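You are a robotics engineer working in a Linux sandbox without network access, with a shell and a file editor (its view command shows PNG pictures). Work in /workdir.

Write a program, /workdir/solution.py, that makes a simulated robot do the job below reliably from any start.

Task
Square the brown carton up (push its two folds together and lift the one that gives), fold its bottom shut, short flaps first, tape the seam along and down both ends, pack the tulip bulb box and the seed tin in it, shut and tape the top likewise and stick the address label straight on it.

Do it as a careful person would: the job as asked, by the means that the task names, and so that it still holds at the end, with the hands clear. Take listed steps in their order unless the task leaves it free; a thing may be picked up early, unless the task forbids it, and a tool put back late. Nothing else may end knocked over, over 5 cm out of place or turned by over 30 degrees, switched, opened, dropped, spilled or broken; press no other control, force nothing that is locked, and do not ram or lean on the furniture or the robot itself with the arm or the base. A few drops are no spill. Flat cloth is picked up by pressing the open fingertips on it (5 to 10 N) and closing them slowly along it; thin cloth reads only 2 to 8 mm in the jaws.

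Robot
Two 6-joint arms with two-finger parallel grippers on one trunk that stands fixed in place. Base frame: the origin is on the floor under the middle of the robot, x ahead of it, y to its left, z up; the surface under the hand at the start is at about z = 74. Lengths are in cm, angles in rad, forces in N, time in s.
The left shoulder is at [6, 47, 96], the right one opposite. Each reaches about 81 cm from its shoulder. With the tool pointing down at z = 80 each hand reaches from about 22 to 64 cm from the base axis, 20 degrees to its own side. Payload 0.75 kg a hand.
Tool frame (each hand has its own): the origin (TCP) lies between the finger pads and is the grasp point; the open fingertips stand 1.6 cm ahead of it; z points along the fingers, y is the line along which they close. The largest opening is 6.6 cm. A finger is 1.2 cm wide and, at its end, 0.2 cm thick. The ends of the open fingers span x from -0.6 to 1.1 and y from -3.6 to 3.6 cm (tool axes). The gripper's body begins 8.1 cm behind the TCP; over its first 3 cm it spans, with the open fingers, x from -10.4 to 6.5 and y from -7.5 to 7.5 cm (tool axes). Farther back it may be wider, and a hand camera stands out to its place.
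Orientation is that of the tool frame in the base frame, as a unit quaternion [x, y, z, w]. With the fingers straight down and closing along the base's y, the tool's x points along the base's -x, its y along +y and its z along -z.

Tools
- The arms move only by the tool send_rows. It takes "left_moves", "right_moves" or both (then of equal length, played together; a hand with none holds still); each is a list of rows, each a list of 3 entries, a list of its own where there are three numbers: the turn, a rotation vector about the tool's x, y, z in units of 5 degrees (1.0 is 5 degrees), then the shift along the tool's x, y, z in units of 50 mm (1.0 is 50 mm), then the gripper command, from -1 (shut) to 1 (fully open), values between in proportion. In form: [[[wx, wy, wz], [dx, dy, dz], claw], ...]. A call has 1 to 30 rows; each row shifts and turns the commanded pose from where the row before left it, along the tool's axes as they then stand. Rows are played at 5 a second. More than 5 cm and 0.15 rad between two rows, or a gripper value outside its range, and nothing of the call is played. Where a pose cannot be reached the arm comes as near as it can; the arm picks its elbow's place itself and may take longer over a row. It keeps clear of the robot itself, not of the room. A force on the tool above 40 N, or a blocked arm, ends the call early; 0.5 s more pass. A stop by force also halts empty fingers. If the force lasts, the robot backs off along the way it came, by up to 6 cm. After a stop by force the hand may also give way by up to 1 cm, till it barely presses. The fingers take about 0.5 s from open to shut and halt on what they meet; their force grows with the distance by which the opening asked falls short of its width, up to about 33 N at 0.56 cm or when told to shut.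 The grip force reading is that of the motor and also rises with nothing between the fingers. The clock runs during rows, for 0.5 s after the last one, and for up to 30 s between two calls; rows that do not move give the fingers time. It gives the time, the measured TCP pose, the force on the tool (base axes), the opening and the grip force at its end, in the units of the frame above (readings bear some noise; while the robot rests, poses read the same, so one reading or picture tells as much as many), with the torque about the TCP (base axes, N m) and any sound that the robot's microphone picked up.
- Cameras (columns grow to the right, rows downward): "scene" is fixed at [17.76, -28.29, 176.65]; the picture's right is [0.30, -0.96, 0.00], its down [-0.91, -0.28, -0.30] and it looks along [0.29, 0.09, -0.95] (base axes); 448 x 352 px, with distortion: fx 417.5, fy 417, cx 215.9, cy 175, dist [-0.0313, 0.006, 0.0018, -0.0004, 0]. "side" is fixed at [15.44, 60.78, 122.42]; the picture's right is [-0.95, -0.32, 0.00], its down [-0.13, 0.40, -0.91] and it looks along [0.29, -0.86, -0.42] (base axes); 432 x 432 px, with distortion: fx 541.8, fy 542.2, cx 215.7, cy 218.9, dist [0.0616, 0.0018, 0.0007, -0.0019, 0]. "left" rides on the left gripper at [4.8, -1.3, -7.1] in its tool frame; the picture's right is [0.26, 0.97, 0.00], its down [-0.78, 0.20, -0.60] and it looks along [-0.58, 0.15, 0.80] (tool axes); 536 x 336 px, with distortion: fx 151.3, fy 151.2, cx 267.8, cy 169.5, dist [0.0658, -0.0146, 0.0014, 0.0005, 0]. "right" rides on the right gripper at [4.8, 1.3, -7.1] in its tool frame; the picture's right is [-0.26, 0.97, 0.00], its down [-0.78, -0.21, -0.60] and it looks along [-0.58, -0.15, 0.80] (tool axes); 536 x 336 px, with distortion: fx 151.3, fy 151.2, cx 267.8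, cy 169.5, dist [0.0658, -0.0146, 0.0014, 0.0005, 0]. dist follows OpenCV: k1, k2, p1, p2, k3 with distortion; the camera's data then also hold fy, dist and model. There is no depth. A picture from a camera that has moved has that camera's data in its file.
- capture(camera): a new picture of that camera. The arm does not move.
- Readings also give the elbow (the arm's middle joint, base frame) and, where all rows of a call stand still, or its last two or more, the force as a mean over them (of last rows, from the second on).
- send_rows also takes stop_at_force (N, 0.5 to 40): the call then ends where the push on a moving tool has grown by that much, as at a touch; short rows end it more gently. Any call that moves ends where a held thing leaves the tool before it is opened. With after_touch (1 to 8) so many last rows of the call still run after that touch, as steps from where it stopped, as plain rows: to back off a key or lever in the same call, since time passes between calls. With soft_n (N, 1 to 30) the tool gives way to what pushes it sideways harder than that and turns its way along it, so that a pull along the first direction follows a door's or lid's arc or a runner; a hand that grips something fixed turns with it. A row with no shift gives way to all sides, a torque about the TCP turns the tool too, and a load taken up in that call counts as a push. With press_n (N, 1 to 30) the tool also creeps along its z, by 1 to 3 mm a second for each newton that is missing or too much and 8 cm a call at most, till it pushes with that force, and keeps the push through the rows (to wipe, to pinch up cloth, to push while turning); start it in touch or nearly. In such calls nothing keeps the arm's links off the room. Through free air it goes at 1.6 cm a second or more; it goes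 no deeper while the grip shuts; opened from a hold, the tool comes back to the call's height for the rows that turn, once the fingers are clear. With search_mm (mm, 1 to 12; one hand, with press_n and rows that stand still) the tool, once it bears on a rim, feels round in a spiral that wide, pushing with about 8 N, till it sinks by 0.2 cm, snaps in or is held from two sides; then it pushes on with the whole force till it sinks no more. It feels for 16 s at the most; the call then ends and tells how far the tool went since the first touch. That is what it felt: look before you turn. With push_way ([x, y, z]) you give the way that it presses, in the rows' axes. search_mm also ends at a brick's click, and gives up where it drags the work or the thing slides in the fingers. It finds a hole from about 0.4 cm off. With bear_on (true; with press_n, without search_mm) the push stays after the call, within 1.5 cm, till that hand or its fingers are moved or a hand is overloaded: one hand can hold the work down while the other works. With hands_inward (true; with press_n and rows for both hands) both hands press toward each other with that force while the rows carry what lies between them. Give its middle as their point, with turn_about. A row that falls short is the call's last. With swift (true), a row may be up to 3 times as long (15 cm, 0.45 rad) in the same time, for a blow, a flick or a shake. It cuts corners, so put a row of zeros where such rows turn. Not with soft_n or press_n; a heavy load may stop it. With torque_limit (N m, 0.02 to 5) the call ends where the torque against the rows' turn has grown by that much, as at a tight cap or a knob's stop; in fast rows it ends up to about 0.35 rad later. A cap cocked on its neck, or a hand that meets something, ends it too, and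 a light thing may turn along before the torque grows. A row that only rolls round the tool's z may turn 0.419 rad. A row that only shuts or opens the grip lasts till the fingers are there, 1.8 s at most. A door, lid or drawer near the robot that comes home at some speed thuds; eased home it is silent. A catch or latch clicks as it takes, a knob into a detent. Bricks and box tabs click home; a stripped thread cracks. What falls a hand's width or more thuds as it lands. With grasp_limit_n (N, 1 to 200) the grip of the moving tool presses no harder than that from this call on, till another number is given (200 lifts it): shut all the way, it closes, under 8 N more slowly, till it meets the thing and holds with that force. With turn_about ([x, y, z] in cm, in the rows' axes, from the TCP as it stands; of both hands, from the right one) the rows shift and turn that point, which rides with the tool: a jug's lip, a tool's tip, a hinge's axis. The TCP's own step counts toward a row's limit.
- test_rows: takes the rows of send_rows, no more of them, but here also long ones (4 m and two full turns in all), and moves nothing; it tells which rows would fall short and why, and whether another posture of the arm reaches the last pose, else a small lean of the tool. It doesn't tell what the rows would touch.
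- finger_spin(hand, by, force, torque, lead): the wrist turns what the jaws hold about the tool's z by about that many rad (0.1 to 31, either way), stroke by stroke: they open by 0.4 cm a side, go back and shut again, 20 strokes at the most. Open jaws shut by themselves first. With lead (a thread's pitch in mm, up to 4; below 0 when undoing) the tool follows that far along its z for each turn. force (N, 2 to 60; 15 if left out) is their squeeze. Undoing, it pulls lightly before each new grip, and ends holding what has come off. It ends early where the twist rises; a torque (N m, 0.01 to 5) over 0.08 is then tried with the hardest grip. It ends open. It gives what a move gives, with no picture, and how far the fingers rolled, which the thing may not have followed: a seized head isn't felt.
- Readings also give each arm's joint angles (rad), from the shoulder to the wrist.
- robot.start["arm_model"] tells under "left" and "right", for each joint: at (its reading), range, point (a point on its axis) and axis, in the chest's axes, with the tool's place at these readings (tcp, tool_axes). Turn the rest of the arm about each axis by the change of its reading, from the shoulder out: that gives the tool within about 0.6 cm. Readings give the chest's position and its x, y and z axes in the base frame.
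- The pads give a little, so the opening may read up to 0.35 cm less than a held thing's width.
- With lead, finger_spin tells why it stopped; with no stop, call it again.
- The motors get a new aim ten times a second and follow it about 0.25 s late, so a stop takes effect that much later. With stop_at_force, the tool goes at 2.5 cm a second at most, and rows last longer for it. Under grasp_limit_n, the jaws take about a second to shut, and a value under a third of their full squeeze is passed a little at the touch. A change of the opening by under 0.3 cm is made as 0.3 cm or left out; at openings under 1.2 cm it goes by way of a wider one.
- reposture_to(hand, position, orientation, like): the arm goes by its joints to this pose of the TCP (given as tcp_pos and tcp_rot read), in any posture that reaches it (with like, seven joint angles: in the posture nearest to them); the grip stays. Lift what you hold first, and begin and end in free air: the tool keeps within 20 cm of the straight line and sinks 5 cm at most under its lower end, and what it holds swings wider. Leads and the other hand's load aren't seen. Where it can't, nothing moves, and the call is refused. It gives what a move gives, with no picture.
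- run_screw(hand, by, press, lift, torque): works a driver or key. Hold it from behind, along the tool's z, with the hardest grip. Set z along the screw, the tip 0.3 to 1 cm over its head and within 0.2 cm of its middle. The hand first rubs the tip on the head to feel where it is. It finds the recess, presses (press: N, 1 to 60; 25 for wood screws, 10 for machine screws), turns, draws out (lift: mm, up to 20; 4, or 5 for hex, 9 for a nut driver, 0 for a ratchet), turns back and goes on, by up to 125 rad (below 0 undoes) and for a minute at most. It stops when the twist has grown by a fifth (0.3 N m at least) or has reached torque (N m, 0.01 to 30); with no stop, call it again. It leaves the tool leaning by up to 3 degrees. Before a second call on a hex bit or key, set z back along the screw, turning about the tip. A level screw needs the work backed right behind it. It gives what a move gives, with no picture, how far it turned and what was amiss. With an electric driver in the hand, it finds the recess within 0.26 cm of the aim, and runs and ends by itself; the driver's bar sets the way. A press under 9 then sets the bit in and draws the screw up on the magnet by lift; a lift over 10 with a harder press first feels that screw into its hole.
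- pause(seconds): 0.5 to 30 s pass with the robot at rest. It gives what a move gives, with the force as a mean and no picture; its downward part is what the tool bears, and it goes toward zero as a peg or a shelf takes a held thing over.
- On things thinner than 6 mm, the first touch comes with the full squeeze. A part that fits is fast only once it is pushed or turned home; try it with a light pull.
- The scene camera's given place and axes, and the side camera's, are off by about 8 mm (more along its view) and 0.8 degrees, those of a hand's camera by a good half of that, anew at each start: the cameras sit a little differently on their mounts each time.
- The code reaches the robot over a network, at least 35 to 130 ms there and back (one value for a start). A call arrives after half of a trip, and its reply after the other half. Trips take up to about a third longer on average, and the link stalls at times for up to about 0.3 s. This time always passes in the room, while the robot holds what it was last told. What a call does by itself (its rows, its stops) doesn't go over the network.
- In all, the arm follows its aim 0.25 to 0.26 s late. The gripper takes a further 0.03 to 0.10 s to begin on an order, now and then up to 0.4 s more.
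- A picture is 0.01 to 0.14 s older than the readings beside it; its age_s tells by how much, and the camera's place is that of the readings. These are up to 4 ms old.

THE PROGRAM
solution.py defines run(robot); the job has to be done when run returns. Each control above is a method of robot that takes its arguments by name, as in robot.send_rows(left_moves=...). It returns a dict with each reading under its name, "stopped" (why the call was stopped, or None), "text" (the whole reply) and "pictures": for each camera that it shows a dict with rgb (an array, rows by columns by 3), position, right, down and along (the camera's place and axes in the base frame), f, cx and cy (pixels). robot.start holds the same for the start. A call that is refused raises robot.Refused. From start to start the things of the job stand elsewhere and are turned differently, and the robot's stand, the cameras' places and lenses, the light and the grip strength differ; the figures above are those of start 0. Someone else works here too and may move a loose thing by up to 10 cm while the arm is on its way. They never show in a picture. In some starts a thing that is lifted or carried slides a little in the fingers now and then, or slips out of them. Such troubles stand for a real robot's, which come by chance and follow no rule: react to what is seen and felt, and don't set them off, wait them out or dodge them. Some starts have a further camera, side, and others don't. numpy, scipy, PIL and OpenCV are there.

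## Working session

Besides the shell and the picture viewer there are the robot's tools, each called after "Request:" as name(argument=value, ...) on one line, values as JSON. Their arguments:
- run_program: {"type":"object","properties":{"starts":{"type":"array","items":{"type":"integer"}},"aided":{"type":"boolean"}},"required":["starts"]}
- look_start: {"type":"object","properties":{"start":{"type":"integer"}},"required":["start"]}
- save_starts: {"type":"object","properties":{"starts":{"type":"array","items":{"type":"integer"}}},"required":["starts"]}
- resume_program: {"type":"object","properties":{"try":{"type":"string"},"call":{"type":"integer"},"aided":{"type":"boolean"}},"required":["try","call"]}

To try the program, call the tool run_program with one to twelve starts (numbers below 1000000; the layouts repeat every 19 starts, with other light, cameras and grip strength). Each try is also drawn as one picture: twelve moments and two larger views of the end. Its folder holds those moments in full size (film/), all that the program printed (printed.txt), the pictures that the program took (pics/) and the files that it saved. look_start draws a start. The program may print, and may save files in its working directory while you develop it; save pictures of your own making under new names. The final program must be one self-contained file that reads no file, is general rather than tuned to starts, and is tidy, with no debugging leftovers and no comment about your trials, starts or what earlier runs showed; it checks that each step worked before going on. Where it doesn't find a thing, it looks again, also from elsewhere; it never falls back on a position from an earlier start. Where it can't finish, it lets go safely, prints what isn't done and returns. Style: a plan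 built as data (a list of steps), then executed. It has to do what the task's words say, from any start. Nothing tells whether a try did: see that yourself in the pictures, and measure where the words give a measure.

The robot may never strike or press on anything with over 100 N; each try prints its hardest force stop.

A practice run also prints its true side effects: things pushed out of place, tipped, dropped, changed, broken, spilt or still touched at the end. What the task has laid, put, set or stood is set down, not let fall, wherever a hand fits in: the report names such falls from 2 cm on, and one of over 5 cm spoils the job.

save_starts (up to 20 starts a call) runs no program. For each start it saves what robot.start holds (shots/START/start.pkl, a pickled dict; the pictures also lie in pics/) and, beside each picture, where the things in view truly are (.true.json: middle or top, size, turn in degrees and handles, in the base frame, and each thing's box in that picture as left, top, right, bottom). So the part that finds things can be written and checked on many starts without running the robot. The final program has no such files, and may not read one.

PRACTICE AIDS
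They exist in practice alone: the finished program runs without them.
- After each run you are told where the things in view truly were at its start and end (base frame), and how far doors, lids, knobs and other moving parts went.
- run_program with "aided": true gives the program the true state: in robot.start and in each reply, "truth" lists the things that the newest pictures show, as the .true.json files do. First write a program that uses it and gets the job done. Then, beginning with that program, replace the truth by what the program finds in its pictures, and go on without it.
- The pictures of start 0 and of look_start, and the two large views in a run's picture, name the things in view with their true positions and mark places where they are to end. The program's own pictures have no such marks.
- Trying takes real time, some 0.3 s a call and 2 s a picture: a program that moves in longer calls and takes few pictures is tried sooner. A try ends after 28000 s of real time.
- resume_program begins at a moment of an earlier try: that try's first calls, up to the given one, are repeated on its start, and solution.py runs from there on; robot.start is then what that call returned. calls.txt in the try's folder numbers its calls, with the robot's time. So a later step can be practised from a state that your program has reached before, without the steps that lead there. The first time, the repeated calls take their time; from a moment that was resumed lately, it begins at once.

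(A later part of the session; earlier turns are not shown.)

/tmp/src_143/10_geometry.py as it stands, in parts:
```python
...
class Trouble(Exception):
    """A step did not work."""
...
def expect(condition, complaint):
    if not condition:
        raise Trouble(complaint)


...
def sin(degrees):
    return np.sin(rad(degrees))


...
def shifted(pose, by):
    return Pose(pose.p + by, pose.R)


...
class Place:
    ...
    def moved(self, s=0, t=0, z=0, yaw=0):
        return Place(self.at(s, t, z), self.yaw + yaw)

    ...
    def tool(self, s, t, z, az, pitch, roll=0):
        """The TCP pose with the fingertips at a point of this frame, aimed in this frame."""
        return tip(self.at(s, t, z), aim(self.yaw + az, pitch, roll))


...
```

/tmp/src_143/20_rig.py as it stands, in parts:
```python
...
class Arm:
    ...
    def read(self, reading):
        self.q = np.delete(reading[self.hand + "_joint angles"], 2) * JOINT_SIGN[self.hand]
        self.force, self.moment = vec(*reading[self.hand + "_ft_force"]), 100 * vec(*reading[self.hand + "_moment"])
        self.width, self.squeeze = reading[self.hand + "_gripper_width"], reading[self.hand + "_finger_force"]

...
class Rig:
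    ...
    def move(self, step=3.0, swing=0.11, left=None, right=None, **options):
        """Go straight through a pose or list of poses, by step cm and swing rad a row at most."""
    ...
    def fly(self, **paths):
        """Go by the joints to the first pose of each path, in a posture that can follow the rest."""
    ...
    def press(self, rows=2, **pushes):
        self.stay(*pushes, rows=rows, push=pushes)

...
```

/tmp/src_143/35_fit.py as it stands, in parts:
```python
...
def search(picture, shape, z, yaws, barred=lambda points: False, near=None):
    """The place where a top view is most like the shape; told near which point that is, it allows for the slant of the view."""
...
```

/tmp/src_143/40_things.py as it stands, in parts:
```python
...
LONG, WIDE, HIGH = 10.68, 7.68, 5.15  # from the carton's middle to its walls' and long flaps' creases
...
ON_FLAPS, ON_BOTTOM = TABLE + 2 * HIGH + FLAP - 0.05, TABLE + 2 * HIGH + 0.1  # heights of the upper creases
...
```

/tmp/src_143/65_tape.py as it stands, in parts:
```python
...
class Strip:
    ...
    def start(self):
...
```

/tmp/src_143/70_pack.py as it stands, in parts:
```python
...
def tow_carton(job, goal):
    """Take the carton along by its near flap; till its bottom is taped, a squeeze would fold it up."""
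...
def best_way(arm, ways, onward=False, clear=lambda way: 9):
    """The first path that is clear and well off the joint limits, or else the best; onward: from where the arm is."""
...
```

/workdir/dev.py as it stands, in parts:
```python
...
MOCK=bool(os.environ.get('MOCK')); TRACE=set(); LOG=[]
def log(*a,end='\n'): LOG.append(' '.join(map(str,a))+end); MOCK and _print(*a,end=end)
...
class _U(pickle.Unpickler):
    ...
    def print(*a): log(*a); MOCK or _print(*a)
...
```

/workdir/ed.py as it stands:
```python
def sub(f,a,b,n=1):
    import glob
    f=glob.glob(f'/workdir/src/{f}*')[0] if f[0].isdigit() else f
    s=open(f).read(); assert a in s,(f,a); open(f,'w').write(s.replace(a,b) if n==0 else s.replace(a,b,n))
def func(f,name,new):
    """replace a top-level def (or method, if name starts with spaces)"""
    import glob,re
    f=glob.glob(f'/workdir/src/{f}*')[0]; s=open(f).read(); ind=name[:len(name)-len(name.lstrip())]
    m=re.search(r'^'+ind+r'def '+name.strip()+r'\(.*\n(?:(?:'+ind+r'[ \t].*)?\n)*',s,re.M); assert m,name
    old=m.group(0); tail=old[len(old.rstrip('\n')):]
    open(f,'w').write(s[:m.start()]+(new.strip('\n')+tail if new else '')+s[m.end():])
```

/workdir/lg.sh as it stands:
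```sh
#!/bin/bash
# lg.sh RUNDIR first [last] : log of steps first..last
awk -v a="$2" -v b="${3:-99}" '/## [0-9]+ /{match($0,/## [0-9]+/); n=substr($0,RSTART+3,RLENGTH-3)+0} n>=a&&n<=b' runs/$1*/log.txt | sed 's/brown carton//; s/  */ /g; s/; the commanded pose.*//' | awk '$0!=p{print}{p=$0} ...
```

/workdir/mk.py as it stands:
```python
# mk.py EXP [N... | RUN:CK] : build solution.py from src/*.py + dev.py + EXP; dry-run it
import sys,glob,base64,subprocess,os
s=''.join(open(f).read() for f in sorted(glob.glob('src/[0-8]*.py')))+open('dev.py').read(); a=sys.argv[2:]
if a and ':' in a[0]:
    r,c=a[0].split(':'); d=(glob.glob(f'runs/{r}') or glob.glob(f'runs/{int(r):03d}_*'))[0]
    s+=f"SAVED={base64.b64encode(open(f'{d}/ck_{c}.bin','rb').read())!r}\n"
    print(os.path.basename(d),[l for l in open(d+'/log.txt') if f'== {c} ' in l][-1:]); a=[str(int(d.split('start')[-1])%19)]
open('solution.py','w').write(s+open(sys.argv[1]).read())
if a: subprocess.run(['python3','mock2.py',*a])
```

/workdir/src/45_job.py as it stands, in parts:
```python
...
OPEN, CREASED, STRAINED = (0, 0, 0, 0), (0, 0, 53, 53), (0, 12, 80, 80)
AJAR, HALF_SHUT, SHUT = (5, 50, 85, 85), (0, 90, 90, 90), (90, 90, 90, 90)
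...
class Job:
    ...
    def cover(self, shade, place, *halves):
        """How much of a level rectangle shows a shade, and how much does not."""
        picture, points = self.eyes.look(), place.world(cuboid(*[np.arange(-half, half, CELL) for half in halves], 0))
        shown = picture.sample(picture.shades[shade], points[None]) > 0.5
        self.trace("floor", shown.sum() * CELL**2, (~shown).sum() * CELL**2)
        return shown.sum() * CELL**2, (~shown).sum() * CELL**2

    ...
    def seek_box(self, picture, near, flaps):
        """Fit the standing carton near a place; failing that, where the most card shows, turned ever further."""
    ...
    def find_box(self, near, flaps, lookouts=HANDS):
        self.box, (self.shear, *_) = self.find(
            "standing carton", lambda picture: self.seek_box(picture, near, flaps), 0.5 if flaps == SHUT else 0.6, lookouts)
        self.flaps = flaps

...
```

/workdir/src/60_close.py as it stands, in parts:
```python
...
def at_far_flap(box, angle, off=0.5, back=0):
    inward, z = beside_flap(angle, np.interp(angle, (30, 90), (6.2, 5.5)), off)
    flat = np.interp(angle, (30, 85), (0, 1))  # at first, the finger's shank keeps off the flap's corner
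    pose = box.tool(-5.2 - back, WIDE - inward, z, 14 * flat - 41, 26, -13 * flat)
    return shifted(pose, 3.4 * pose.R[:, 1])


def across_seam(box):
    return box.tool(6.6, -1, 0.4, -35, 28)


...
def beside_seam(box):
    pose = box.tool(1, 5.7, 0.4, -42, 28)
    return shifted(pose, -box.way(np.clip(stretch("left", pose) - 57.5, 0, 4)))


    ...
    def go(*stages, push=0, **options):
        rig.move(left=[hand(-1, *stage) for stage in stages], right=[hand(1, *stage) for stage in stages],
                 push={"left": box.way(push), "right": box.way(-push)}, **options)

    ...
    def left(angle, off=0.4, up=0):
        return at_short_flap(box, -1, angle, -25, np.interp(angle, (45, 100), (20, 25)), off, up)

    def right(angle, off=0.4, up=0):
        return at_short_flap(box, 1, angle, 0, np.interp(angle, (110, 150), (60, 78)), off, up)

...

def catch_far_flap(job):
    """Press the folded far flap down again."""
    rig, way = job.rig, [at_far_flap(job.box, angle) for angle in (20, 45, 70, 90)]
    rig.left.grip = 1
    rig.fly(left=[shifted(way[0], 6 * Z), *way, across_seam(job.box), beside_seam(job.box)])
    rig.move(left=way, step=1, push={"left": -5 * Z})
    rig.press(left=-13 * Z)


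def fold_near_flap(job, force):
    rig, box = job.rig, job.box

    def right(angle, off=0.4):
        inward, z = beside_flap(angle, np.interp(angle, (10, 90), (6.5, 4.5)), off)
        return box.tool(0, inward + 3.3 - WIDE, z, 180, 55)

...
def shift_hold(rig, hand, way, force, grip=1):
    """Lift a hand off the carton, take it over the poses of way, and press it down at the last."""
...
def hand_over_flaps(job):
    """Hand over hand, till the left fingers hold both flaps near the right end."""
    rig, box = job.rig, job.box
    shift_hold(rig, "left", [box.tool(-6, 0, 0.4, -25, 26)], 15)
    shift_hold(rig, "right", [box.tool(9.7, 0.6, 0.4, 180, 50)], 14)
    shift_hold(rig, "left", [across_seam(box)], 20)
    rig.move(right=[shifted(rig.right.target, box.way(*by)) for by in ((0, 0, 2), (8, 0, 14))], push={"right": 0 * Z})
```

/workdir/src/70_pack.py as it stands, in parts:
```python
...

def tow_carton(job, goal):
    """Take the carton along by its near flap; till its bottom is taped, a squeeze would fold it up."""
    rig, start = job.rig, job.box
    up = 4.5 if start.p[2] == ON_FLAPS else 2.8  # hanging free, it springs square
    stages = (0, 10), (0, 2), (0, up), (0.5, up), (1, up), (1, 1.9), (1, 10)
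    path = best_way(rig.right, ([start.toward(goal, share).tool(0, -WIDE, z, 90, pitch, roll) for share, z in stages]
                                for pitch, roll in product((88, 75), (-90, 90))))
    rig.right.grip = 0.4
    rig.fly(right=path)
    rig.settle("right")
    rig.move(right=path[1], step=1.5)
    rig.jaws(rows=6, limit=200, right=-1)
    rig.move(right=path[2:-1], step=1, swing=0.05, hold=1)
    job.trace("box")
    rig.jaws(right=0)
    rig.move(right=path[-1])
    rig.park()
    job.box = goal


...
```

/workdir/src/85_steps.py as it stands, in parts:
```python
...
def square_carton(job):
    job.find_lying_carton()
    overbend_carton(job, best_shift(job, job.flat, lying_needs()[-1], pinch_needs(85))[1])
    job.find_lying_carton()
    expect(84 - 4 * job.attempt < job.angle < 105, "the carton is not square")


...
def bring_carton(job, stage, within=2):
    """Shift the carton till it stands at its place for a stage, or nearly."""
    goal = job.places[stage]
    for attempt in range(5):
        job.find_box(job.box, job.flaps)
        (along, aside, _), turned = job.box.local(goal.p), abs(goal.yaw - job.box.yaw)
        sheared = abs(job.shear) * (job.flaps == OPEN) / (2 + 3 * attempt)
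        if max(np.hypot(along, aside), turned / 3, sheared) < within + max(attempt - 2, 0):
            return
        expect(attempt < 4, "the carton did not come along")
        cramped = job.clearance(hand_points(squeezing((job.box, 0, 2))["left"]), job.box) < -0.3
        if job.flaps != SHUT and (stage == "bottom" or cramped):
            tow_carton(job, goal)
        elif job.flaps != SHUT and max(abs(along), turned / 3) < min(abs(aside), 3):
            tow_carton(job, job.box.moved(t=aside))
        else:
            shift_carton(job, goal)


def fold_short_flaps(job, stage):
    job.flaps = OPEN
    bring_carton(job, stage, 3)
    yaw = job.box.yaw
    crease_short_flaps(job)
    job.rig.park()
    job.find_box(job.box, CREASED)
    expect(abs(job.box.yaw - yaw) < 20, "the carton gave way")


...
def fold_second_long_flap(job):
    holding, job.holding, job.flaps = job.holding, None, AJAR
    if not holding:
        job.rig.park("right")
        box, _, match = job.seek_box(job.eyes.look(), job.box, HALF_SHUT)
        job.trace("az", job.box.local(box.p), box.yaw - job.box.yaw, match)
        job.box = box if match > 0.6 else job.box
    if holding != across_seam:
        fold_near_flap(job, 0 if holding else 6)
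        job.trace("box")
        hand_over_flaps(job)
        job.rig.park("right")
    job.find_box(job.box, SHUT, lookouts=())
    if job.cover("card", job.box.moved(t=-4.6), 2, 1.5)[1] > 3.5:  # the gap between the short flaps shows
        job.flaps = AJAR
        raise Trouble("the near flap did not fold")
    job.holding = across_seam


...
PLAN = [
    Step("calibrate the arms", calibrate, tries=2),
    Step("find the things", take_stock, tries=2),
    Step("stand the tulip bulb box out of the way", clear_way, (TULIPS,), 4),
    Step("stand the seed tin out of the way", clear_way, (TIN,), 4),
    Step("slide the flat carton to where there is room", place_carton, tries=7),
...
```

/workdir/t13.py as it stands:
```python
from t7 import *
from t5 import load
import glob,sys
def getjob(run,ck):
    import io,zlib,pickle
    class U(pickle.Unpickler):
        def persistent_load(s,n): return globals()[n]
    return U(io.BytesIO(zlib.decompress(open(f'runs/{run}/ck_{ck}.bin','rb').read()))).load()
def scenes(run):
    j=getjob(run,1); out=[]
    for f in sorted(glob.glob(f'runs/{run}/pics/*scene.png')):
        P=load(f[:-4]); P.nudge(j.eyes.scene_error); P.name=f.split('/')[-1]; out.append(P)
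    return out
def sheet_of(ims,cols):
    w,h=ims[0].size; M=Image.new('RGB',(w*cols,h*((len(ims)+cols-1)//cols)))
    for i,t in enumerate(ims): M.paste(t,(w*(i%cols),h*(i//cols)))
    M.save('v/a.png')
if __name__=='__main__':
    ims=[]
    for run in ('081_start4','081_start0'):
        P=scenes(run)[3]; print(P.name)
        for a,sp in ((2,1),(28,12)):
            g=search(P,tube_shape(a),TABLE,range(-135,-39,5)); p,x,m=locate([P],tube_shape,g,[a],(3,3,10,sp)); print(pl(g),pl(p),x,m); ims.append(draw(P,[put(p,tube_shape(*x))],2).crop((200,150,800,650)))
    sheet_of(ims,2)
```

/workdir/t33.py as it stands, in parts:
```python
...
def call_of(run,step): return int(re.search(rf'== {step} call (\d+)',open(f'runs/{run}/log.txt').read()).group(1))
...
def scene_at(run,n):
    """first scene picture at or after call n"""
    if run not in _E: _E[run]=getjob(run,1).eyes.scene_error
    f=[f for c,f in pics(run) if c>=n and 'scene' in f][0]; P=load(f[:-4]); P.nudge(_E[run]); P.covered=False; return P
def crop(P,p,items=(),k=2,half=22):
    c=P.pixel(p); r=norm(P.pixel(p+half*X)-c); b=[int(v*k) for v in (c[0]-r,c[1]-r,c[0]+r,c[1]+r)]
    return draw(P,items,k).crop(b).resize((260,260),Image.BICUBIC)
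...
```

```bash
cd /workdir && cat > /tmp/v.py <<'E'
from t33 import *
ims=[]
for run,n in (('144_start313',331),('144_start292',348),('141_start249',call_of('141_start249',10)),('141_start249',call_of('141_start249',20)),('141_start279',call_of('141_start279',10)),('141_start249',call_of('141_start249',11)),('141_start260',call_of('141_start260',11)),('137_start222',call_of('137_start222',11))):
    j=getjob(run,10); P=scene_at(run,n); ims.append(crop(P,j.box.p,half=14))
sheet_of(ims,4)
E
PYTHONPATH=. python3 /tmp/v.py;  W=175 ./lg.sh 144_start292 6 8 | grep -v " tip "
```

```text
## 6 square the carton up
 see lying carton (31.8,3.1,-87) [22.1] m=0.97 #155 | front err [0.5 0.2] -0.1
 [ 163 ["stopped in row 5 (left hand): the force on the tool changed by as much as was asked
 leftW=22 c=[ 32.2 -14.2 77.2] yaw=-87 ez=0.00 a=[1. 0.05 0. ]
 leftW=51 c=[ 32. -11.4 80.7] yaw=-87 ez=0.03 a=[1. 0.05 0. ]
 leftW=100 c=[31.7 -6. 81.8] yaw=-87 ez=0.00 a=[1. 0.06 0. ]
 leftW=124 c=[ 32. -15.3 80.6] yaw=-87 ez=0.00 a=[1. 0.06 0. ]
 see lying carton (32.0,-7.9,-86) [73.] m=0.82 #191 | c=[ 32.3 -20.7 81.6] yaw=-87 ez=0.00 a=[1. 0.06 0. ] front err [0.6 0.1] 0.8
Trouble with 'square the carton up': the carton is not square
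## 6 square the carton up
 see lying carton (32.0,-7.9,-86) [73.] m=0.81 #201 | c=[ 32.3 -20.7 81.6] yaw=-87 ez=0.00 a=[1. 0.06 0. ] front err [0.6 0.1] 0.7
 leftW=83 c=[ 32.4 -19.4 81.8] yaw=-87 ez=0.00 a=[1. 0.06 0. ]
 leftW=106 c=[ 32.2 -16.2 81.6] yaw=-87 ez=0.00 a=[1. 0.06 0. ]
 [ 216 ["stopped in row 9 (right hand): the force on the tool changed by as much as was asked
 leftW=135 c=[ 32. -16.7 79.7] yaw=-86 ez=0.00 a=[1. 0.07 0. ]
 see lying carton (32.1,-11.2,-85) [90.1] m=0.71 #233 | c=[ 32.4 -21.7 81.9] yaw=-86 ez=0.00 a=[1. 0.07 0. ] front err [ 0.6 -0. ] 0.6
== 7 call 233 t 370
## 7 stand the carton bottom up
 see lying carton (32.1,-11.2,-85) [90.1] m=0.69 #240 | c=[ 32.4 -21.7 81.9] yaw=-86 ez=0.00 a=[1. 0.07 0. ] front err [0.6 0. ] 0.7
 see standing carton (37.2,-11.8,-61) [ 6.9 0.9 -1.6 -1.3 1.4 0. 0. ] m=0.76 #253 | wall [-1.3 -7.6 -5.2] 0.2
== 8 call 253 t 409
## 8 fold the bottom's short flaps
 see standing carton (37.2,-11.8,-61) [ 6.9 0.9 -1.6 -1.3 1.4 0. 0. ] m=0.76 #253 | wall [-1.3 -7.6 -5.2] 0.3
 leftW=84 c=[ 36.5 -11.5 86.6] yaw=-62 ez=0.00 a=[ 0. 0. -1.]
 see standing carton (36.8,-11.8,-61) [ 6.7 1.1 -1.2 -1.6 0.9 0. 0. ] m=0.76 #267 | wall [-1.3 -7.8 -5.2] 0.8
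 frontB=-3 leftB=43 leftW=84 rightB=38 c=[ 36.4 -11.6 86.6] yaw=-55 ez=0.00 a=[ 0. 0. -1.]
 leftB=85 leftW=88 rightB=92 c=[ 36.4 -11.4 86.6] yaw=-56 ez=0.00 a=[ 0. 0. -1.]
 see standing carton (36.9,-12.2,-56) [ 4.9 0.4 -2.7 53. 53. 0. 0. ] m=0.87 #283 | wall [-1.1 -7.8 -5.2] 0.9
== 9 call 283 t 455Traceback (most recent call last):
  File "/tmp/v.py", line 1, in <module>
    from t33 import *
  File "/workdir/t33.py", line 1, in <module>
    from t13 import *
  File "/workdir/t13.py", line 1, in <module>
    from t7 import *
  File "/workdir/t7.py", line 1, in <module>
    from lay3 import *
  File "/workdir/lay3.py", line 1, in <module>
    from core import *
  File "/workdir/core.py", line 2, in <module>
    exec(''.join(open(f).read() for f in sorted(_g.glob('/workdir/src/[0-8]*.py')))+open('/workdir/dev.py').read())
    ~~~~^^^^^^^^^^^^^^^^^^^^^^^^^^^^^^^^^^^^^^^^^^^^^^^^^^^^^^^^^^^^^^^^^^^^^^^^^^^^^^^^^^^^^^^^^^^^^^^^^^^^^^^^^^^
  File "<string>", line 10, in <module>
ModuleNotFoundError: No module named 'cv2'
```

View /workdir/v/a.png

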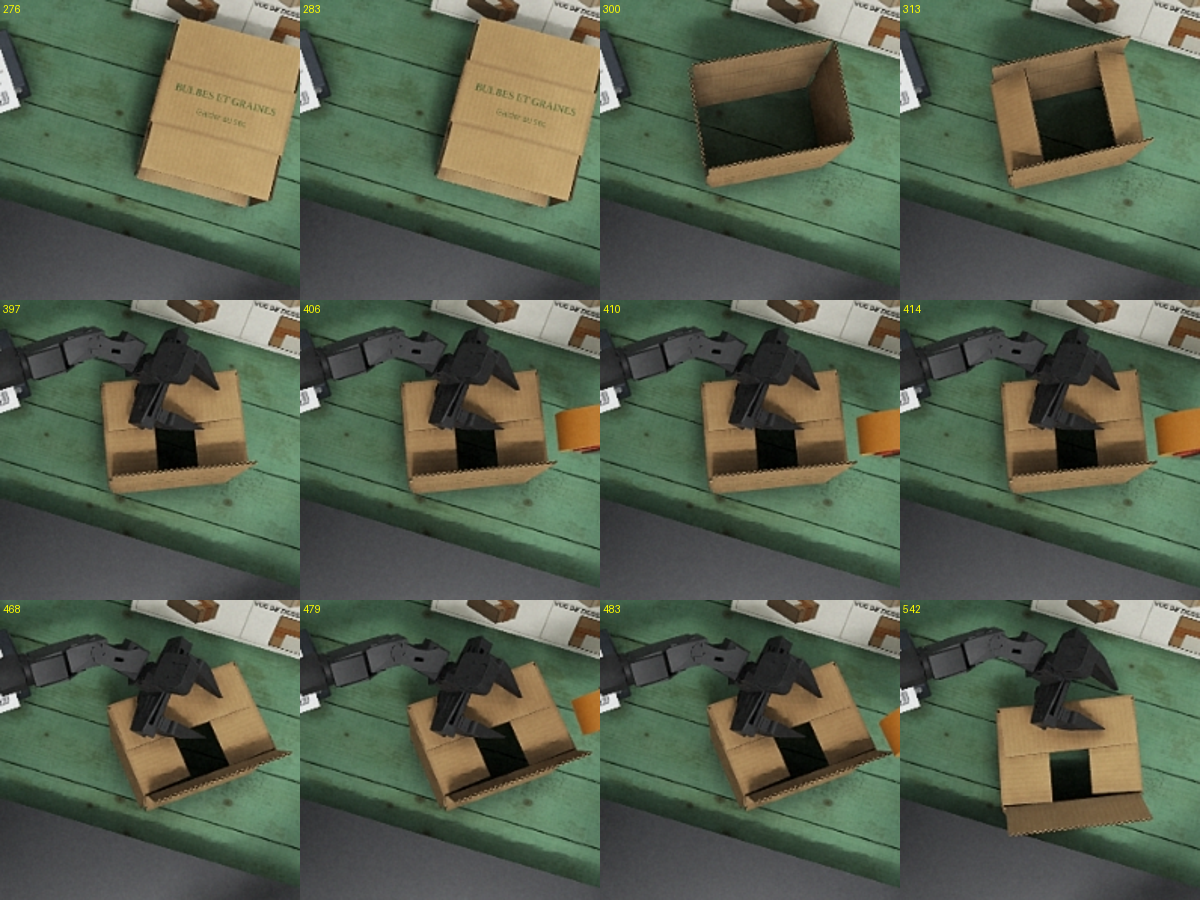

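```bash
cd /workdir && cp /tmp/v.py t94.py && python3 t94.py && echo ok
```

```text
ok
```

View /workdir/v/a.png

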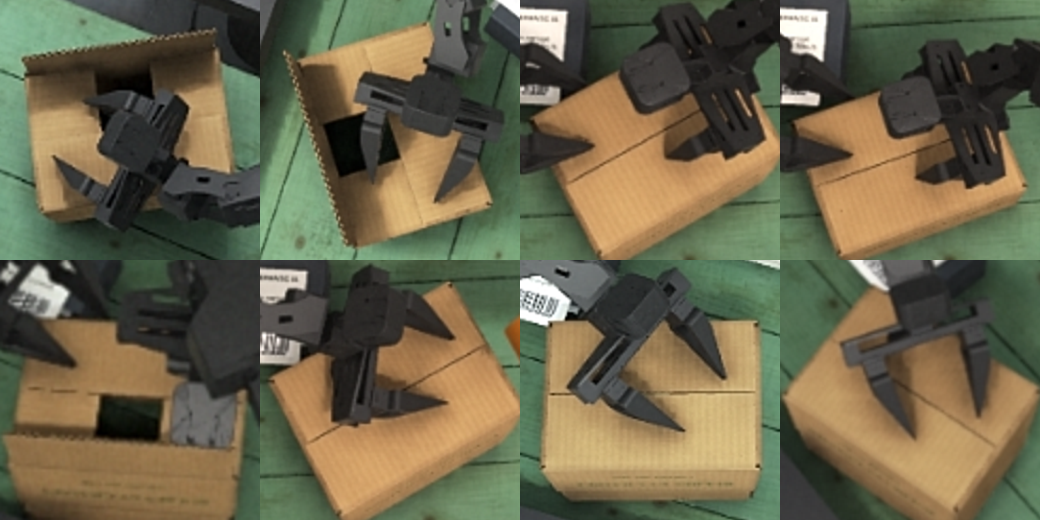

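```bash
cd /workdir && cat > t95.py <<'E'
from t33 import *
import sys,re,json
def scene_by_count(run,n):
    return scene_at(run,n)
for d in sorted(sum([glob.glob(f'runs/{r}_start*') for r in sys.argv[1:]],[])):
    run=d.split('/')[1]; s=run[4:]; log=open(d+'/log.txt').read()
    for st in (10,20):
      for part in log.split(f'## {st} ')[1:]:
        part=part.split('## ')[0]; m=re.search(r'see standing.*#(\d+)',part)
        if not m: continue
        j=getjob(run,st); P=scene_at(run,int(m.group(1))); P.covered=True
        a=j.seek_box(P,j.box,SHUT); b=j.seek_box(P,j.box,HALF_SHUT)
        s+=f" | {'OPEN' if 'SKIP' in part else 'shut'} {a[2]:.2f} {b[2]:.2f} ({b[1][1]:.0f})"
    print(s)
E
python3 t95.py 144 137
```

```text
start172 | shut 0.94 0.89 (5) | shut 0.90 0.90 (2)
start174 | shut 0.80 0.91 (1) | shut 0.69 0.78 (0) | shut 0.88 0.91 (1)
start176 | shut 0.75 0.90 (0) | shut 0.87 0.90 (1)
start178 | shut 0.92 0.94 (1) | shut 0.89 0.86 (1)
start180 | shut 0.88 0.89 (1) | shut 0.87 0.81 (-6)
start183 | shut 0.92 0.88 (0) | shut 0.86 0.82 (0)
start185 | shut 0.74 0.93 (2) | shut 0.91 0.89 (3)
start187 | shut 0.82 0.78 (5) | shut 0.85 0.82 (2)
start189 | shut 0.73 0.81 (1) | shut 0.93 0.85 (0)
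start192 | shut 0.84 0.81 (-1) | shut 0.92 0.88 (3)
start198 | shut 0.83 0.88 (0) | shut 0.87 0.88 (2)
start222 | shut 0.72 0.82 (-0) | shut 0.96 0.94 (0)
start292 | OPEN 0.64 0.73 (2)
start302 | OPEN 0.79 0.87 (1) | shut 0.95 0.94 (1) | OPEN 0.75 0.87 (-0) | shut 0.85 0.85 (0)
start304 | OPEN 0.64 0.88 (1) | shut 0.87 0.69 (11) | OPEN 0.70 0.81 (3) | shut 0.92 0.88 (3)
start305 | OPEN 0.76 0.95 (2) | shut 0.78 0.86 (0) | OPEN 0.74 0.94 (4) | shut 0.91 0.94 (1)
start313 | OPEN 0.58 0.73 (-1) | shut 0.60 0.66 (-2) | shut 0.58 0.65 (-1) | shut 0.59 0.67 (-2)
start317 | OPEN 0.74 0.90 (0) | shut 0.84 0.93 (1) | OPEN 0.75 0.86 (3) | shut 0.90 0.87 (3)
```

```bash
cd /workdir && grep -n "def aim" -A6 src/10_geometry.py; grep -n "STAND_" src/10_geometry.py; cat > /tmp/p.py <<'E'
from ed import *
sub('85','''        sheared = abs(job.shear) * (job.flaps == OPEN) / (2 + 3 * attempt)
        if max(np.hypot(along, aside), turned / 3, sheared) <''','''        if max(np.hypot(along, aside), turned / 3) <''')
sub('85','''        if job.flaps != SHUT and (stage == "bottom" or cramped):
            tow_carton(job, goal)
        elif job.flaps != SHUT and max(''','''        upright = job.flaps not in (AJAR, SHUT)  # the near flap
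        if upright and (stage == "bottom" or cramped):
            tow_carton(job, goal)
        elif upright and max(''')
sub('85','''    bring_carton(job, stage, 3)
    yaw = job.box.yaw
''','''    bring_carton(job, stage, 3)
    for _ in range(3):
        if abs(job.shear) > 4.5:  # drawn along the table, the near wall leaves the far one behind
            tow_carton(job, job.box.moved(2 * WIDE * sin(job.shear)), lift=False)
            job.find_box(job.box, OPEN)
    yaw = job.box.yaw
''')
sub('70','def tow_carton(job, goal):','def tow_carton(job, goal, lift=True):')
sub('70','''    up = 4.5 if start.p[2] == ON_FLAPS else 2.8  # hanging free, it springs square''','''    up = (4.5 if start.p[2] == ON_FLAPS else 2.8) if lift else 1.8''')
sub('85','''    if job.cover("card", job.box.moved(t=-4.6), 2, 1.5)[1] > 3.5:  # the gap between the short flaps shows
        job.flaps = AJAR
        raise Trouble("the near flap did not fold")
''','')
sub('60','''    shift_hold(rig, "left", [across_seam(box)], 20)
''','''    card, hole = job.cover("card", box.moved(t=-2.2), 2, 1.4)
    expect(card > 2 * hole, "the gap between the short flaps still shows")
    shift_hold(rig, "left", [across_seam(box)], 20)
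''')
func('60','catch_far_flap','''def catch_far_flap(job):
    """Press the folded far flap down again, while the right fingers keep the carton from sliding away."""
    rig, box = job.rig, job.box
    way = [at_far_flap(box, angle) for angle in (20, 45, 70, 90)]
    backing = best_way(rig.right, ([box.tool(-4, -WIDE - off, z, az, pitch) for off, z in ((2.5, 9), (2.5, -2), (0.6, -2))]
                                   for pitch, az in product((45, 35), (105, 120, 90))))
    rig.left.grip, rig.right.grip = 1, -1
    rig.fly(left=[shifted(way[0], 6 * Z), *way, across_seam(box), beside_seam(box)], right=backing)
    rig.move(right=backing[1:], step=1.5)
    rig.move(left=way, step=1, push={"left": -5 * Z})
    rig.press(left=-13 * Z)
    rig.move(right=backing[::-1], step=1.5)
''')
E
cp /tmp/p.py p_.py; python3 p_.py; cat > e4.py <<'E'
TRACE={'tube','box','gun','label'}
def run(robot):
    G=globals(); af=astride_fold; nf=fold_near_flap; seen=[]
    def sq(job):
        G['astride_fold']=lambda f,a,*k:af(f,min(a,124),*k)
        job.attempt=0
        try: square_carton(job)
        except Trouble as t:
            if 'not square' not in str(t): raise
        finally: G['astride_fold']=af
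    PLAN[6]=PLAN[6]._replace(action=sq)
    def nf2(job,force):
        seen.append(1)
        if len(seen)==1:
            if MOCK: raise Trouble('skip')
            log('   SKIP near flap'); return job.rig.fly(right=[job.box.tool(0,-3,z,180,55) for z in (10,0)]) or job.rig.move(right=job.box.tool(0,0,0.6,180,55),grip={'right':1})
        nf(job,force)
        if len(seen)==2: job.places['bottom']=job.places['bottom'].moved(1.5,3.7); raise Trouble('forced')
    G['fold_near_flap']=nf2
    go(robot,0,11)
E
python3 mk.py e4.py; ./ma.sh | sed 's/Trouble with fold the bottoms near long flap//g' | cut -c1-260
```

```text
86:def aim(az, pitch, roll=0.0):
87-    """Tool pointing along az, pitch below level; at roll 0 the jaws close level, bulky side up."""
88-    return turn(Z, az) @ turn(Y, 90 + pitch) @ turn(Z, roll)
89-
90-
91-def frame(z, x):
92-    z = unit(z)
23:STAND_FRONT, STAND_TOP = 17.8, 84.2  # of the robot's own stand, with the gap that the robot keeps from it
0 218 1712 13s {7.stand_carton r stand: 0.5} : skip : forced
1 218 1725 13s {7.stand_carton r stand: 0.6} : skip : forced
2 219 1704 14s {} : skip : forced
3 219 1742 13s {7.stand_carton r stand: 0.5} : skip : forced
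4 204 1648 13s {7.stand_carton r stand: 0.5} : skip : forced
5 218 1708 12s {7.stand_carton r stand: 0.5} : skip : forced
6 219 1710 13s {7.stand_carton r stand: 0.3} : skip : forced
7 219 1751 13s {} : skip : forced
8 219 1724 12s {7.stand_carton r stand: 0.5} : skip : forced
9 205 1662 12s {7.stand_carton r stand: 0.7} : skip : forced
10 219 1765 14s {} : skip : forced
11 219 1727 13s {2.carry l feeder: 0.1, 7.stand_carton r mount: 0.5} : skip : forced
12 218 1709 13s {} : skip : forced
13 208 1545 12s {7.stand_carton r room2: 0.0, 7.stand_carton r mount: -1.7} : skip : forced Trouble with fold the bottoms far long flap: the left hand cannot work at [ 43.  -9. 104.] Trouble with fold the bottoms far long flap: the left hand cannot work at [ 4
14 218 1726 12s {7.stand_carton r mount: 0.4} : skip : forced
15 217 1789 12s {} : skip : forced
16 190 1603 11s {} : skip : forced
17 217 1777 13s {6.overbend_carton l feeder: 0.5} : skip : forced
18 204 1686 12s {7.stand_carton r stand: 0.5} : skip : forced
```

```bash
cd /workdir && sed -i 's/moved(1.5,3.7)/moved(-3.6,1.8)/' e4.py && python3 mk.py e4.py 13
```

```text
13 calls 224 rows 1725 13s {'7.stand_carton r room2': 0.0, '7.stand_carton r mount': -1.7} Trouble with 'fold the bottom's near long flap': skip Trouble with 'fold the bottom's near long flap': forced
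```

Request:
run_program(starts=[292,313,304,306], aided=true)

```text
start 292: the program ran to its end; ended at 703 s after 439 calls; force stops 0; side effects: order carton back bottom is still touched; order carton front bottom is still touched; picture: runs/145_start292/film.png
truly, at the start (base frame, cm): brown carton middle [35.8, -10.6, 74.2], turned -88.0 degrees; tulip bulb box middle [29.3, 10.2, 77.5], turned 1.0 degrees; brown carton inside top [31.4, -10.8, 81.8], turned -88.0 degrees; seed tin middle [27.2, 18.5, 77.7], turned -98.0 degrees; address label middle [48.2, 11.4, 81.5], turned -112.0 degrees; label feeder middle [50.6, 10.4, 77.7], turned -112.0 degrees; brown carton left wall middle [35.7, -7.6, 74.8], turned to 2.0 degrees (shut 90.0, open 0.0); brown carton left top flap middle [44.2, -7.2, 74.8], turned to 0.0 degrees (shut 90.0, open 0.0); brown carton left bottom flap middle [27.2, -7.9, 74.8], turned to 0.0 degrees (shut 90.0, open 0.0); brown carton front bottom flap middle [26.9, -10.9, 74.2], turned to 0.0 degrees (shut 90.0, open 0.0); brown carton front top flap middle [44.7, -10.2, 74.2], turned to 0.0 degrees (shut 90.0, open 0.0); brown carton back bottom flap middle [27.5, -25.9, 75.1], turned to 0.0 degrees (shut 90.0, open 0.0); brown carton back wall middle [36.4, -25.6, 75.1], turned to 178.0 degrees (shut 90.0, open 0.0); brown carton right bottom flap middle [28.0, -28.9, 74.4], turned to -0.0 degrees (shut 90.0, open 0.0); brown carton right wall middle [36.5, -28.6, 74.4], turned to 2.0 degrees (shut 90.0, open 0.0); brown carton back top flap middle [45.3, -25.2, 75.1], turned to 0.0 degrees (shut 90.0, open 0.0)
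truly, at the end (base frame, cm): brown carton middle [30.0, -11.2, 86.6], turned -60.0 degrees; tulip bulb box middle [39.8, 32.0, 77.5], turned -3.0 degrees; brown carton inside top [36.6, -7.3, 91.1], turned -60.0 degrees; seed tin middle [25.5, 32.1, 77.7], turned -98.0 degrees; address label middle [48.2, 11.4, 81.5], turned -112.0 degrees; brown carton right bottom flap middle [40.4, -13.4, 91.3], turned to 90.0 degrees (shut 90.0, open 0.0); brown carton back bottom flap middle [40.2, -5.9, 91.7], turned to 90.3 degrees (shut 90.0, open 0.0); brown carton front bottom flap middle [33.3, -9.3, 91.7], turned to 89.8 degrees (shut 90.0, open 0.0); brown carton right wall middle [42.2, -16.8, 86.6], turned to 87.6 degrees (shut 90.0, open 0.0); brown carton back wall middle [43.5, -3.9, 86.6], turned to 92.4 degrees (shut 90.0, open 0.0); brown carton left bottom flap middle [33.2, -1.7, 91.3], turned to 90.0 degrees (shut 90.0, open 0.0); brown carton right top flap middle [42.2, -16.8, 78.1], turned to -0.0 degrees (shut 90.0, open 0.0); brown carton left wall middle [31.4, 1.7, 86.6], turned to 87.6 degrees (shut 90.0, open 0.0); brown carton back top flap middle [43.4, -4.0, 77.8], turned to 2.3 degrees (shut 90.0, open 0.0); brown carton front top flap middle [30.3, -11.0, 77.8], turned to 4.9 degrees (shut 90.0, open 0.0); brown carton left top flap middle [31.4, 1.7, 78.1], turned to 0.0 degrees (shut 90.0, open 0.0)
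truly, parts that move: brown carton left wall turns from 90 (shut) to 0 (open) degrees: 2 at the start, 2 to 127.3 on the way, 87.6 at the end; brown carton left top flap turns from 90 (shut) to 0 (open) degrees: 0 at the start, 0 to 0 on the way, 0 at the end; brown carton left bottom flap turns from 90 (shut) to 0 (open) degrees: 0 at the start, 0 to 98.1 on the way, 90 at the end; brown carton front bottom flap turns from 90 (shut) to 0 (open) degrees: 0 at the start, -6.6 to 90.3 on the way, 89.8 at the end; brown carton front top flap turns from 90 (shut) to 0 (open) degrees: 0 at the start, -1.3 to 11.7 on the way, 4.9 at the end; brown carton back bottom flap turns from 90 (shut) to 0 (open) degrees: 0 at the start, -11.2 to 90.4 on the way, 90.3 at the end; brown carton back wall turns from 90 (shut) to 0 (open) degrees: 178 at the start, 52.7 to 178 on the way, 92.4 at the end; brown carton right bottom flap turns from 90 (shut) to 0 (open) degrees: -0 at the start, -0 to 129.7 on the way, 90 at the end
Trouble with 'stand the tulip bulb box out of the way': the tulip bulb box has been moved
Trouble with 'fold the bottom's near long flap': the gap between the short flaps still shows
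Trouble with 'fold the bottom's near long flap': forced

start 313: the program ran to its end; ended at 494 s after 317 calls; force stops 0; side effects: none; picture: runs/145_start313/film.png
truly, at the start (base frame, cm): brown carton middle [37.6, -13.2, 74.2], turned -85.0 degrees; tulip bulb box middle [34.9, 6.6, 77.5], turned 53.0 degrees; brown carton inside top [33.2, -13.6, 81.8], turned -85.0 degrees; seed tin middle [35.6, 21.8, 77.7], turned -147.0 degrees; address label middle [51.4, 12.9, 81.5], turned -100.0 degrees; label feeder middle [53.9, 12.5, 77.7], turned -100.0 degrees; brown carton left bottom flap middle [28.9, -11.0, 74.8], turned to 0.0 degrees (shut 90.0, open 0.0); brown carton left wall middle [37.3, -10.2, 74.8], turned to 2.0 degrees (shut 90.0, open 0.0); brown carton front bottom flap middle [28.8, -14.0, 74.2], turned to 0.0 degrees (shut 90.0, open 0.0); brown carton left top flap middle [45.8, -9.5, 74.8], turned to 0.0 degrees (shut 90.0, open 0.0); brown carton back bottom flap middle [30.1, -29.0, 75.1], turned to 0.0 degrees (shut 90.0, open 0.0); brown carton back wall middle [39.0, -28.2, 75.1], turned to 178.0 degrees (shut 90.0, open 0.0); brown carton front top flap middle [46.5, -12.4, 74.2], turned to 0.0 degrees (shut 90.0, open 0.0); brown carton right bottom flap middle [30.8, -31.9, 74.4], turned to -0.0 degrees (shut 90.0, open 0.0); brown carton right wall middle [39.2, -31.2, 74.4], turned to 2.0 degrees (shut 90.0, open 0.0); brown carton back top flap middle [47.8, -27.4, 75.1], turned to 0.0 degrees (shut 90.0, open 0.0)
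truly, at the end (base frame, cm): brown carton middle [39.6, -31.4, 86.6], turned -7.0 degrees; tulip bulb box middle [47.8, 27.7, 77.5], turned 23.0 degrees; brown carton inside top [40.6, -23.8, 91.1], turned -7.0 degrees; seed tin middle [33.9, 29.8, 77.7], turned -146.0 degrees; address label middle [51.4, 12.9, 81.5], turned -100.0 degrees; brown carton front bottom flap middle [39.6, -31.5, 95.5], turned to -1.4 degrees (shut 90.0, open 0.0); brown carton left bottom flap middle [33.4, -23.6, 95.1], turned to 1.4 degrees (shut 90.0, open 0.0); brown carton left wall middle [33.3, -23.6, 86.6], turned to 62.6 degrees (shut 90.0, open 0.0); red tape gun middle [47.1, -55.8, 76.9], turned 6.0 degrees
truly, parts that move: brown carton left bottom flap turns from 90 (shut) to 0 (open) degrees: 0 at the start, 0 to 3.5 on the way, 1.4 at the end; brown carton left wall turns from 90 (shut) to 0 (open) degrees: 2 at the start, 2 to 128.3 on the way, 62.6 at the end; brown carton front bottom flap turns from 90 (shut) to 0 (open) degrees: 0 at the start, -1.4 to 0 on the way, -1.4 at the end; brown carton left top flap turns from 90 (shut) to 0 (open) degrees: 0 at the start, 0 to 0 on the way, 0 at the end; brown carton back bottom flap turns from 90 (shut) to 0 (open) degrees: 0 at the start, -8.6 to 1.1 on the way, -1.1 at the end; brown carton back wall turns from 90 (shut) to 0 (open) degrees: 178 at the start, 51.7 to 178 on the way, 117.4 at the end; brown carton front top flap turns from 90 (shut) to 0 (open) degrees: 0 at the start, -0.6 to 1.3 on the way, 0.5 at the end; brown carton right bottom flap turns from 90 (shut) to 0 (open) degrees: -0 at the start, -0 to 4.5 on the way, 0.6 at the end
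Trouble with 'fold the bottom's short flaps': the standing carton is not to be seen
Trouble with 'fold the bottom's short flaps': the standing carton is not to be seen
Trouble with 'fold the bottom's short flaps': the standing carton is not to be seen
Trouble with 'fold the bottom's short flaps': the standing carton is not to be seen
GAVE UP at 8

start 304: the program ran to its end; ended at 690 s after 449 calls; force stops 0; side effects: none; picture: runs/145_start304/film.png
truly, at the start (base frame, cm): brown carton middle [43.0, -22.6, 74.2], turned -95.0 degrees; tulip bulb box middle [40.0, 0.1, 77.5], turned 1.0 degrees; brown carton inside top [38.6, -22.2, 81.8], turned -95.0 degrees; seed tin middle [44.1, 11.4, 77.7], turned -57.0 degrees; address label middle [60.1, -1.1, 81.5], turned -90.0 degrees; brown carton back bottom flap middle [33.0, -36.8, 75.1], turned to 0.0 degrees (shut 90.0, open 0.0); brown carton front bottom flap middle [34.2, -21.8, 74.2], turned to 0.0 degrees (shut 90.0, open 0.0); brown carton left bottom flap middle [34.8, -18.9, 74.8], turned to 0.0 degrees (shut 90.0, open 0.0); brown carton back wall middle [41.8, -37.5, 75.1], turned to 178.0 degrees (shut 90.0, open 0.0); brown carton left wall middle [43.3, -19.6, 74.8], turned to 2.0 degrees (shut 90.0, open 0.0); brown carton right bottom flap middle [33.1, -39.8, 74.4], turned to -0.0 degrees (shut 90.0, open 0.0); brown carton right wall middle [41.6, -40.5, 74.4], turned to 2.0 degrees (shut 90.0, open 0.0); label feeder middle [62.7, -1.1, 77.7], turned -90.0 degrees; brown carton left top flap middle [51.7, -20.2, 74.8], turned to 0.0 degrees (shut 90.0, open 0.0); brown carton back top flap middle [50.7, -38.2, 75.1], turned to 0.0 degrees (shut 90.0, open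 0.0); brown carton front top flap middle [51.9, -23.3, 74.2], turned to 0.0 degrees (shut 90.0, open 0.0)
truly, at the end (base frame, cm): brown carton middle [34.3, -25.1, 86.6], turned -66.0 degrees; tulip bulb box middle [52.1, 25.7, 77.5], turned 1.0 degrees; brown carton inside top [41.3, -22.0, 91.1], turned -66.0 degrees; seed tin middle [50.1, 17.6, 77.7], turned -57.0 degrees; address label middle [60.1, -1.1, 81.5], turned -90.0 degrees; brown carton front bottom flap middle [34.2, -25.1, 95.5], turned to -1.5 degrees (shut 90.0, open 0.0); brown carton right bottom flap middle [46.1, -33.8, 95.1], turned to -0.0 degrees (shut 90.0, open 0.0); brown carton right wall middle [46.1, -33.8, 86.6], turned to 74.4 degrees (shut 90.0, open 0.0)
truly, parts that move: brown carton back bottom flap turns from 90 (shut) to 0 (open) degrees: 0 at the start, -6.4 to 2 on the way, 1.1 at the end; brown carton front bottom flap turns from 90 (shut) to 0 (open) degrees: 0 at the start, -1.8 to 0.1 on the way, -1.5 at the end; brown carton left bottom flap turns from 90 (shut) to 0 (open) degrees: 0 at the start, 0 to 0 on the way, 0 at the end; brown carton back wall turns from 90 (shut) to 0 (open) degrees: 178 at the start, 53.3 to 178 on the way, 105.6 at the end; brown carton left wall turns from 90 (shut) to 0 (open) degrees: 2 at the start, 2 to 126.7 on the way, 74.4 at the end; brown carton right bottom flap turns from 90 (shut) to 0 (open) degrees: -0 at the start, -0 to -0 on the way, -0 at the end; brown carton right wall turns from 90 (shut) to 0 (open) degrees: 2 at the start, 2 to 126.7 on the way, 74.4 at the end; brown carton left top flap turns from 90 (shut) to 0 (open) degrees: 0 at the start, 0 to 0 on the way, 0 at the end
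Trouble with 'fold the bottom's short flaps': the left hand cannot work at [ 36. -10. 107.]
Trouble with 'fold the bottom's short flaps': the left hand cannot work at [ 36. -11. 107.]
Trouble with 'fold the bottom's short flaps': the left hand cannot work at [ 36. -11. 107.]
Trouble with 'fold the bottom's short flaps': the left hand cannot work at [ 36. -10. 107.]
GAVE UP at 8

start 306: the program ran to its end; ended at 834 s after 531 calls; force stops 0; side effects: none; picture: runs/145_start306/film.png
truly, at the start (base frame, cm): brown carton middle [38.5, -20.2, 74.2], turned -79.0 degrees; tulip bulb box middle [35.2, -0.4, 77.5], turned 172.0 degrees; brown carton inside top [34.1, -21.0, 81.8], turned -79.0 degrees; seed tin middle [40.1, 13.6, 77.7], turned 23.0 degrees; address label middle [47.0, 0.7, 81.5], turned -97.0 degrees; label feeder middle [49.6, 0.4, 77.7], turned -97.0 degrees; brown carton left bottom flap middle [29.6, -18.8, 74.8], turned to 0.0 degrees (shut 90.0, open 0.0); brown carton front bottom flap middle [29.8, -21.8, 74.2], turned to 0.0 degrees (shut 90.0, open 0.0); brown carton back bottom flap middle [32.5, -36.6, 75.1], turned to 0.0 degrees (shut 90.0, open 0.0); brown carton left wall middle [38.0, -17.2, 74.8], turned to 2.0 degrees (shut 90.0, open 0.0); brown carton back wall middle [41.2, -34.9, 75.1], turned to 178.0 degrees (shut 90.0, open 0.0); brown carton right bottom flap middle [33.4, -39.5, 74.4], turned to -0.0 degrees (shut 90.0, open 0.0); brown carton right wall middle [41.8, -37.9, 74.4], turned to 2.0 degrees (shut 90.0, open 0.0); brown carton left top flap middle [46.3, -15.7, 74.8], turned to 0.0 degrees (shut 90.0, open 0.0); brown carton front top flap middle [47.2, -18.6, 74.2], turned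 to 0.0 degrees (shut 90.0, open 0.0); brown carton back top flap middle [50.0, -33.3, 75.1], turned to 0.0 degrees (shut 90.0, open 0.0)
truly, at the end (base frame, cm): brown carton middle [33.2, -25.6, 86.6], turned -17.0 degrees; tulip bulb box middle [49.7, 21.9, 77.5], turned 172.0 degrees; brown carton inside top [35.5, -18.2, 91.1], turned -17.0 degrees; seed tin middle [40.1, 13.6, 77.7], turned 23.0 degrees; address label middle [47.0, 0.7, 81.5], turned -97.0 degrees; brown carton front bottom flap middle [33.0, -26.1, 95.5], turned to -8.2 degrees (shut 90.0, open 0.0); red tape gun middle [39.4, -52.8, 76.9], turned -2.0 degrees; brown carton left bottom flap middle [29.0, -17.5, 95.1], turned to 5.7 degrees (shut 90.0, open 0.0)
truly, parts that move: brown carton left bottom flap turns from 90 (shut) to 0 (open) degrees: 0 at the start, 0 to 20 on the way, 5.7 at the end; brown carton front bottom flap turns from 90 (shut) to 0 (open) degrees: 0 at the start, -11.8 to 0 on the way, -8.2 at the end; brown carton back bottom flap turns from 90 (shut) to 0 (open) degrees: 0 at the start, -11.5 to 2 on the way, -0.4 at the end; brown carton left wall turns from 90 (shut) to 0 (open) degrees: 2 at the start, 2 to 127 on the way, 58.1 at the end; brown carton back wall turns from 90 (shut) to 0 (open) degrees: 178 at the start, 53 to 178 on the way, 121.9 at the end; brown carton right bottom flap turns from 90 (shut) to 0 (open) degrees: -0 at the start, -0 to 12.2 on the way, 1.4 at the end; brown carton right wall turns from 90 (shut) to 0 (open) degrees: 2 at the start, 2 to 127 on the way, 58.1 at the end; brown carton left top flap turns from 90 (shut) to 0 (open) degrees: 0 at the start, 0 to 0 on the way, 0 at the end
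Trouble with 'slide the flat carton to where there is room': the flat carton did not come along
Trouble with 'fold the bottom's short flaps': the standing carton is not to be seen
Trouble with 'fold the bottom's short flaps': the standing carton is not to be seen
Trouble with 'fold the bottom's short flaps': the left hand cannot reach [ 34. -17.  97.]
Trouble with 'fold the bottom's short flaps': the left hand cannot reach [ 34. -17.  96.]
GAVE UP at 8
```

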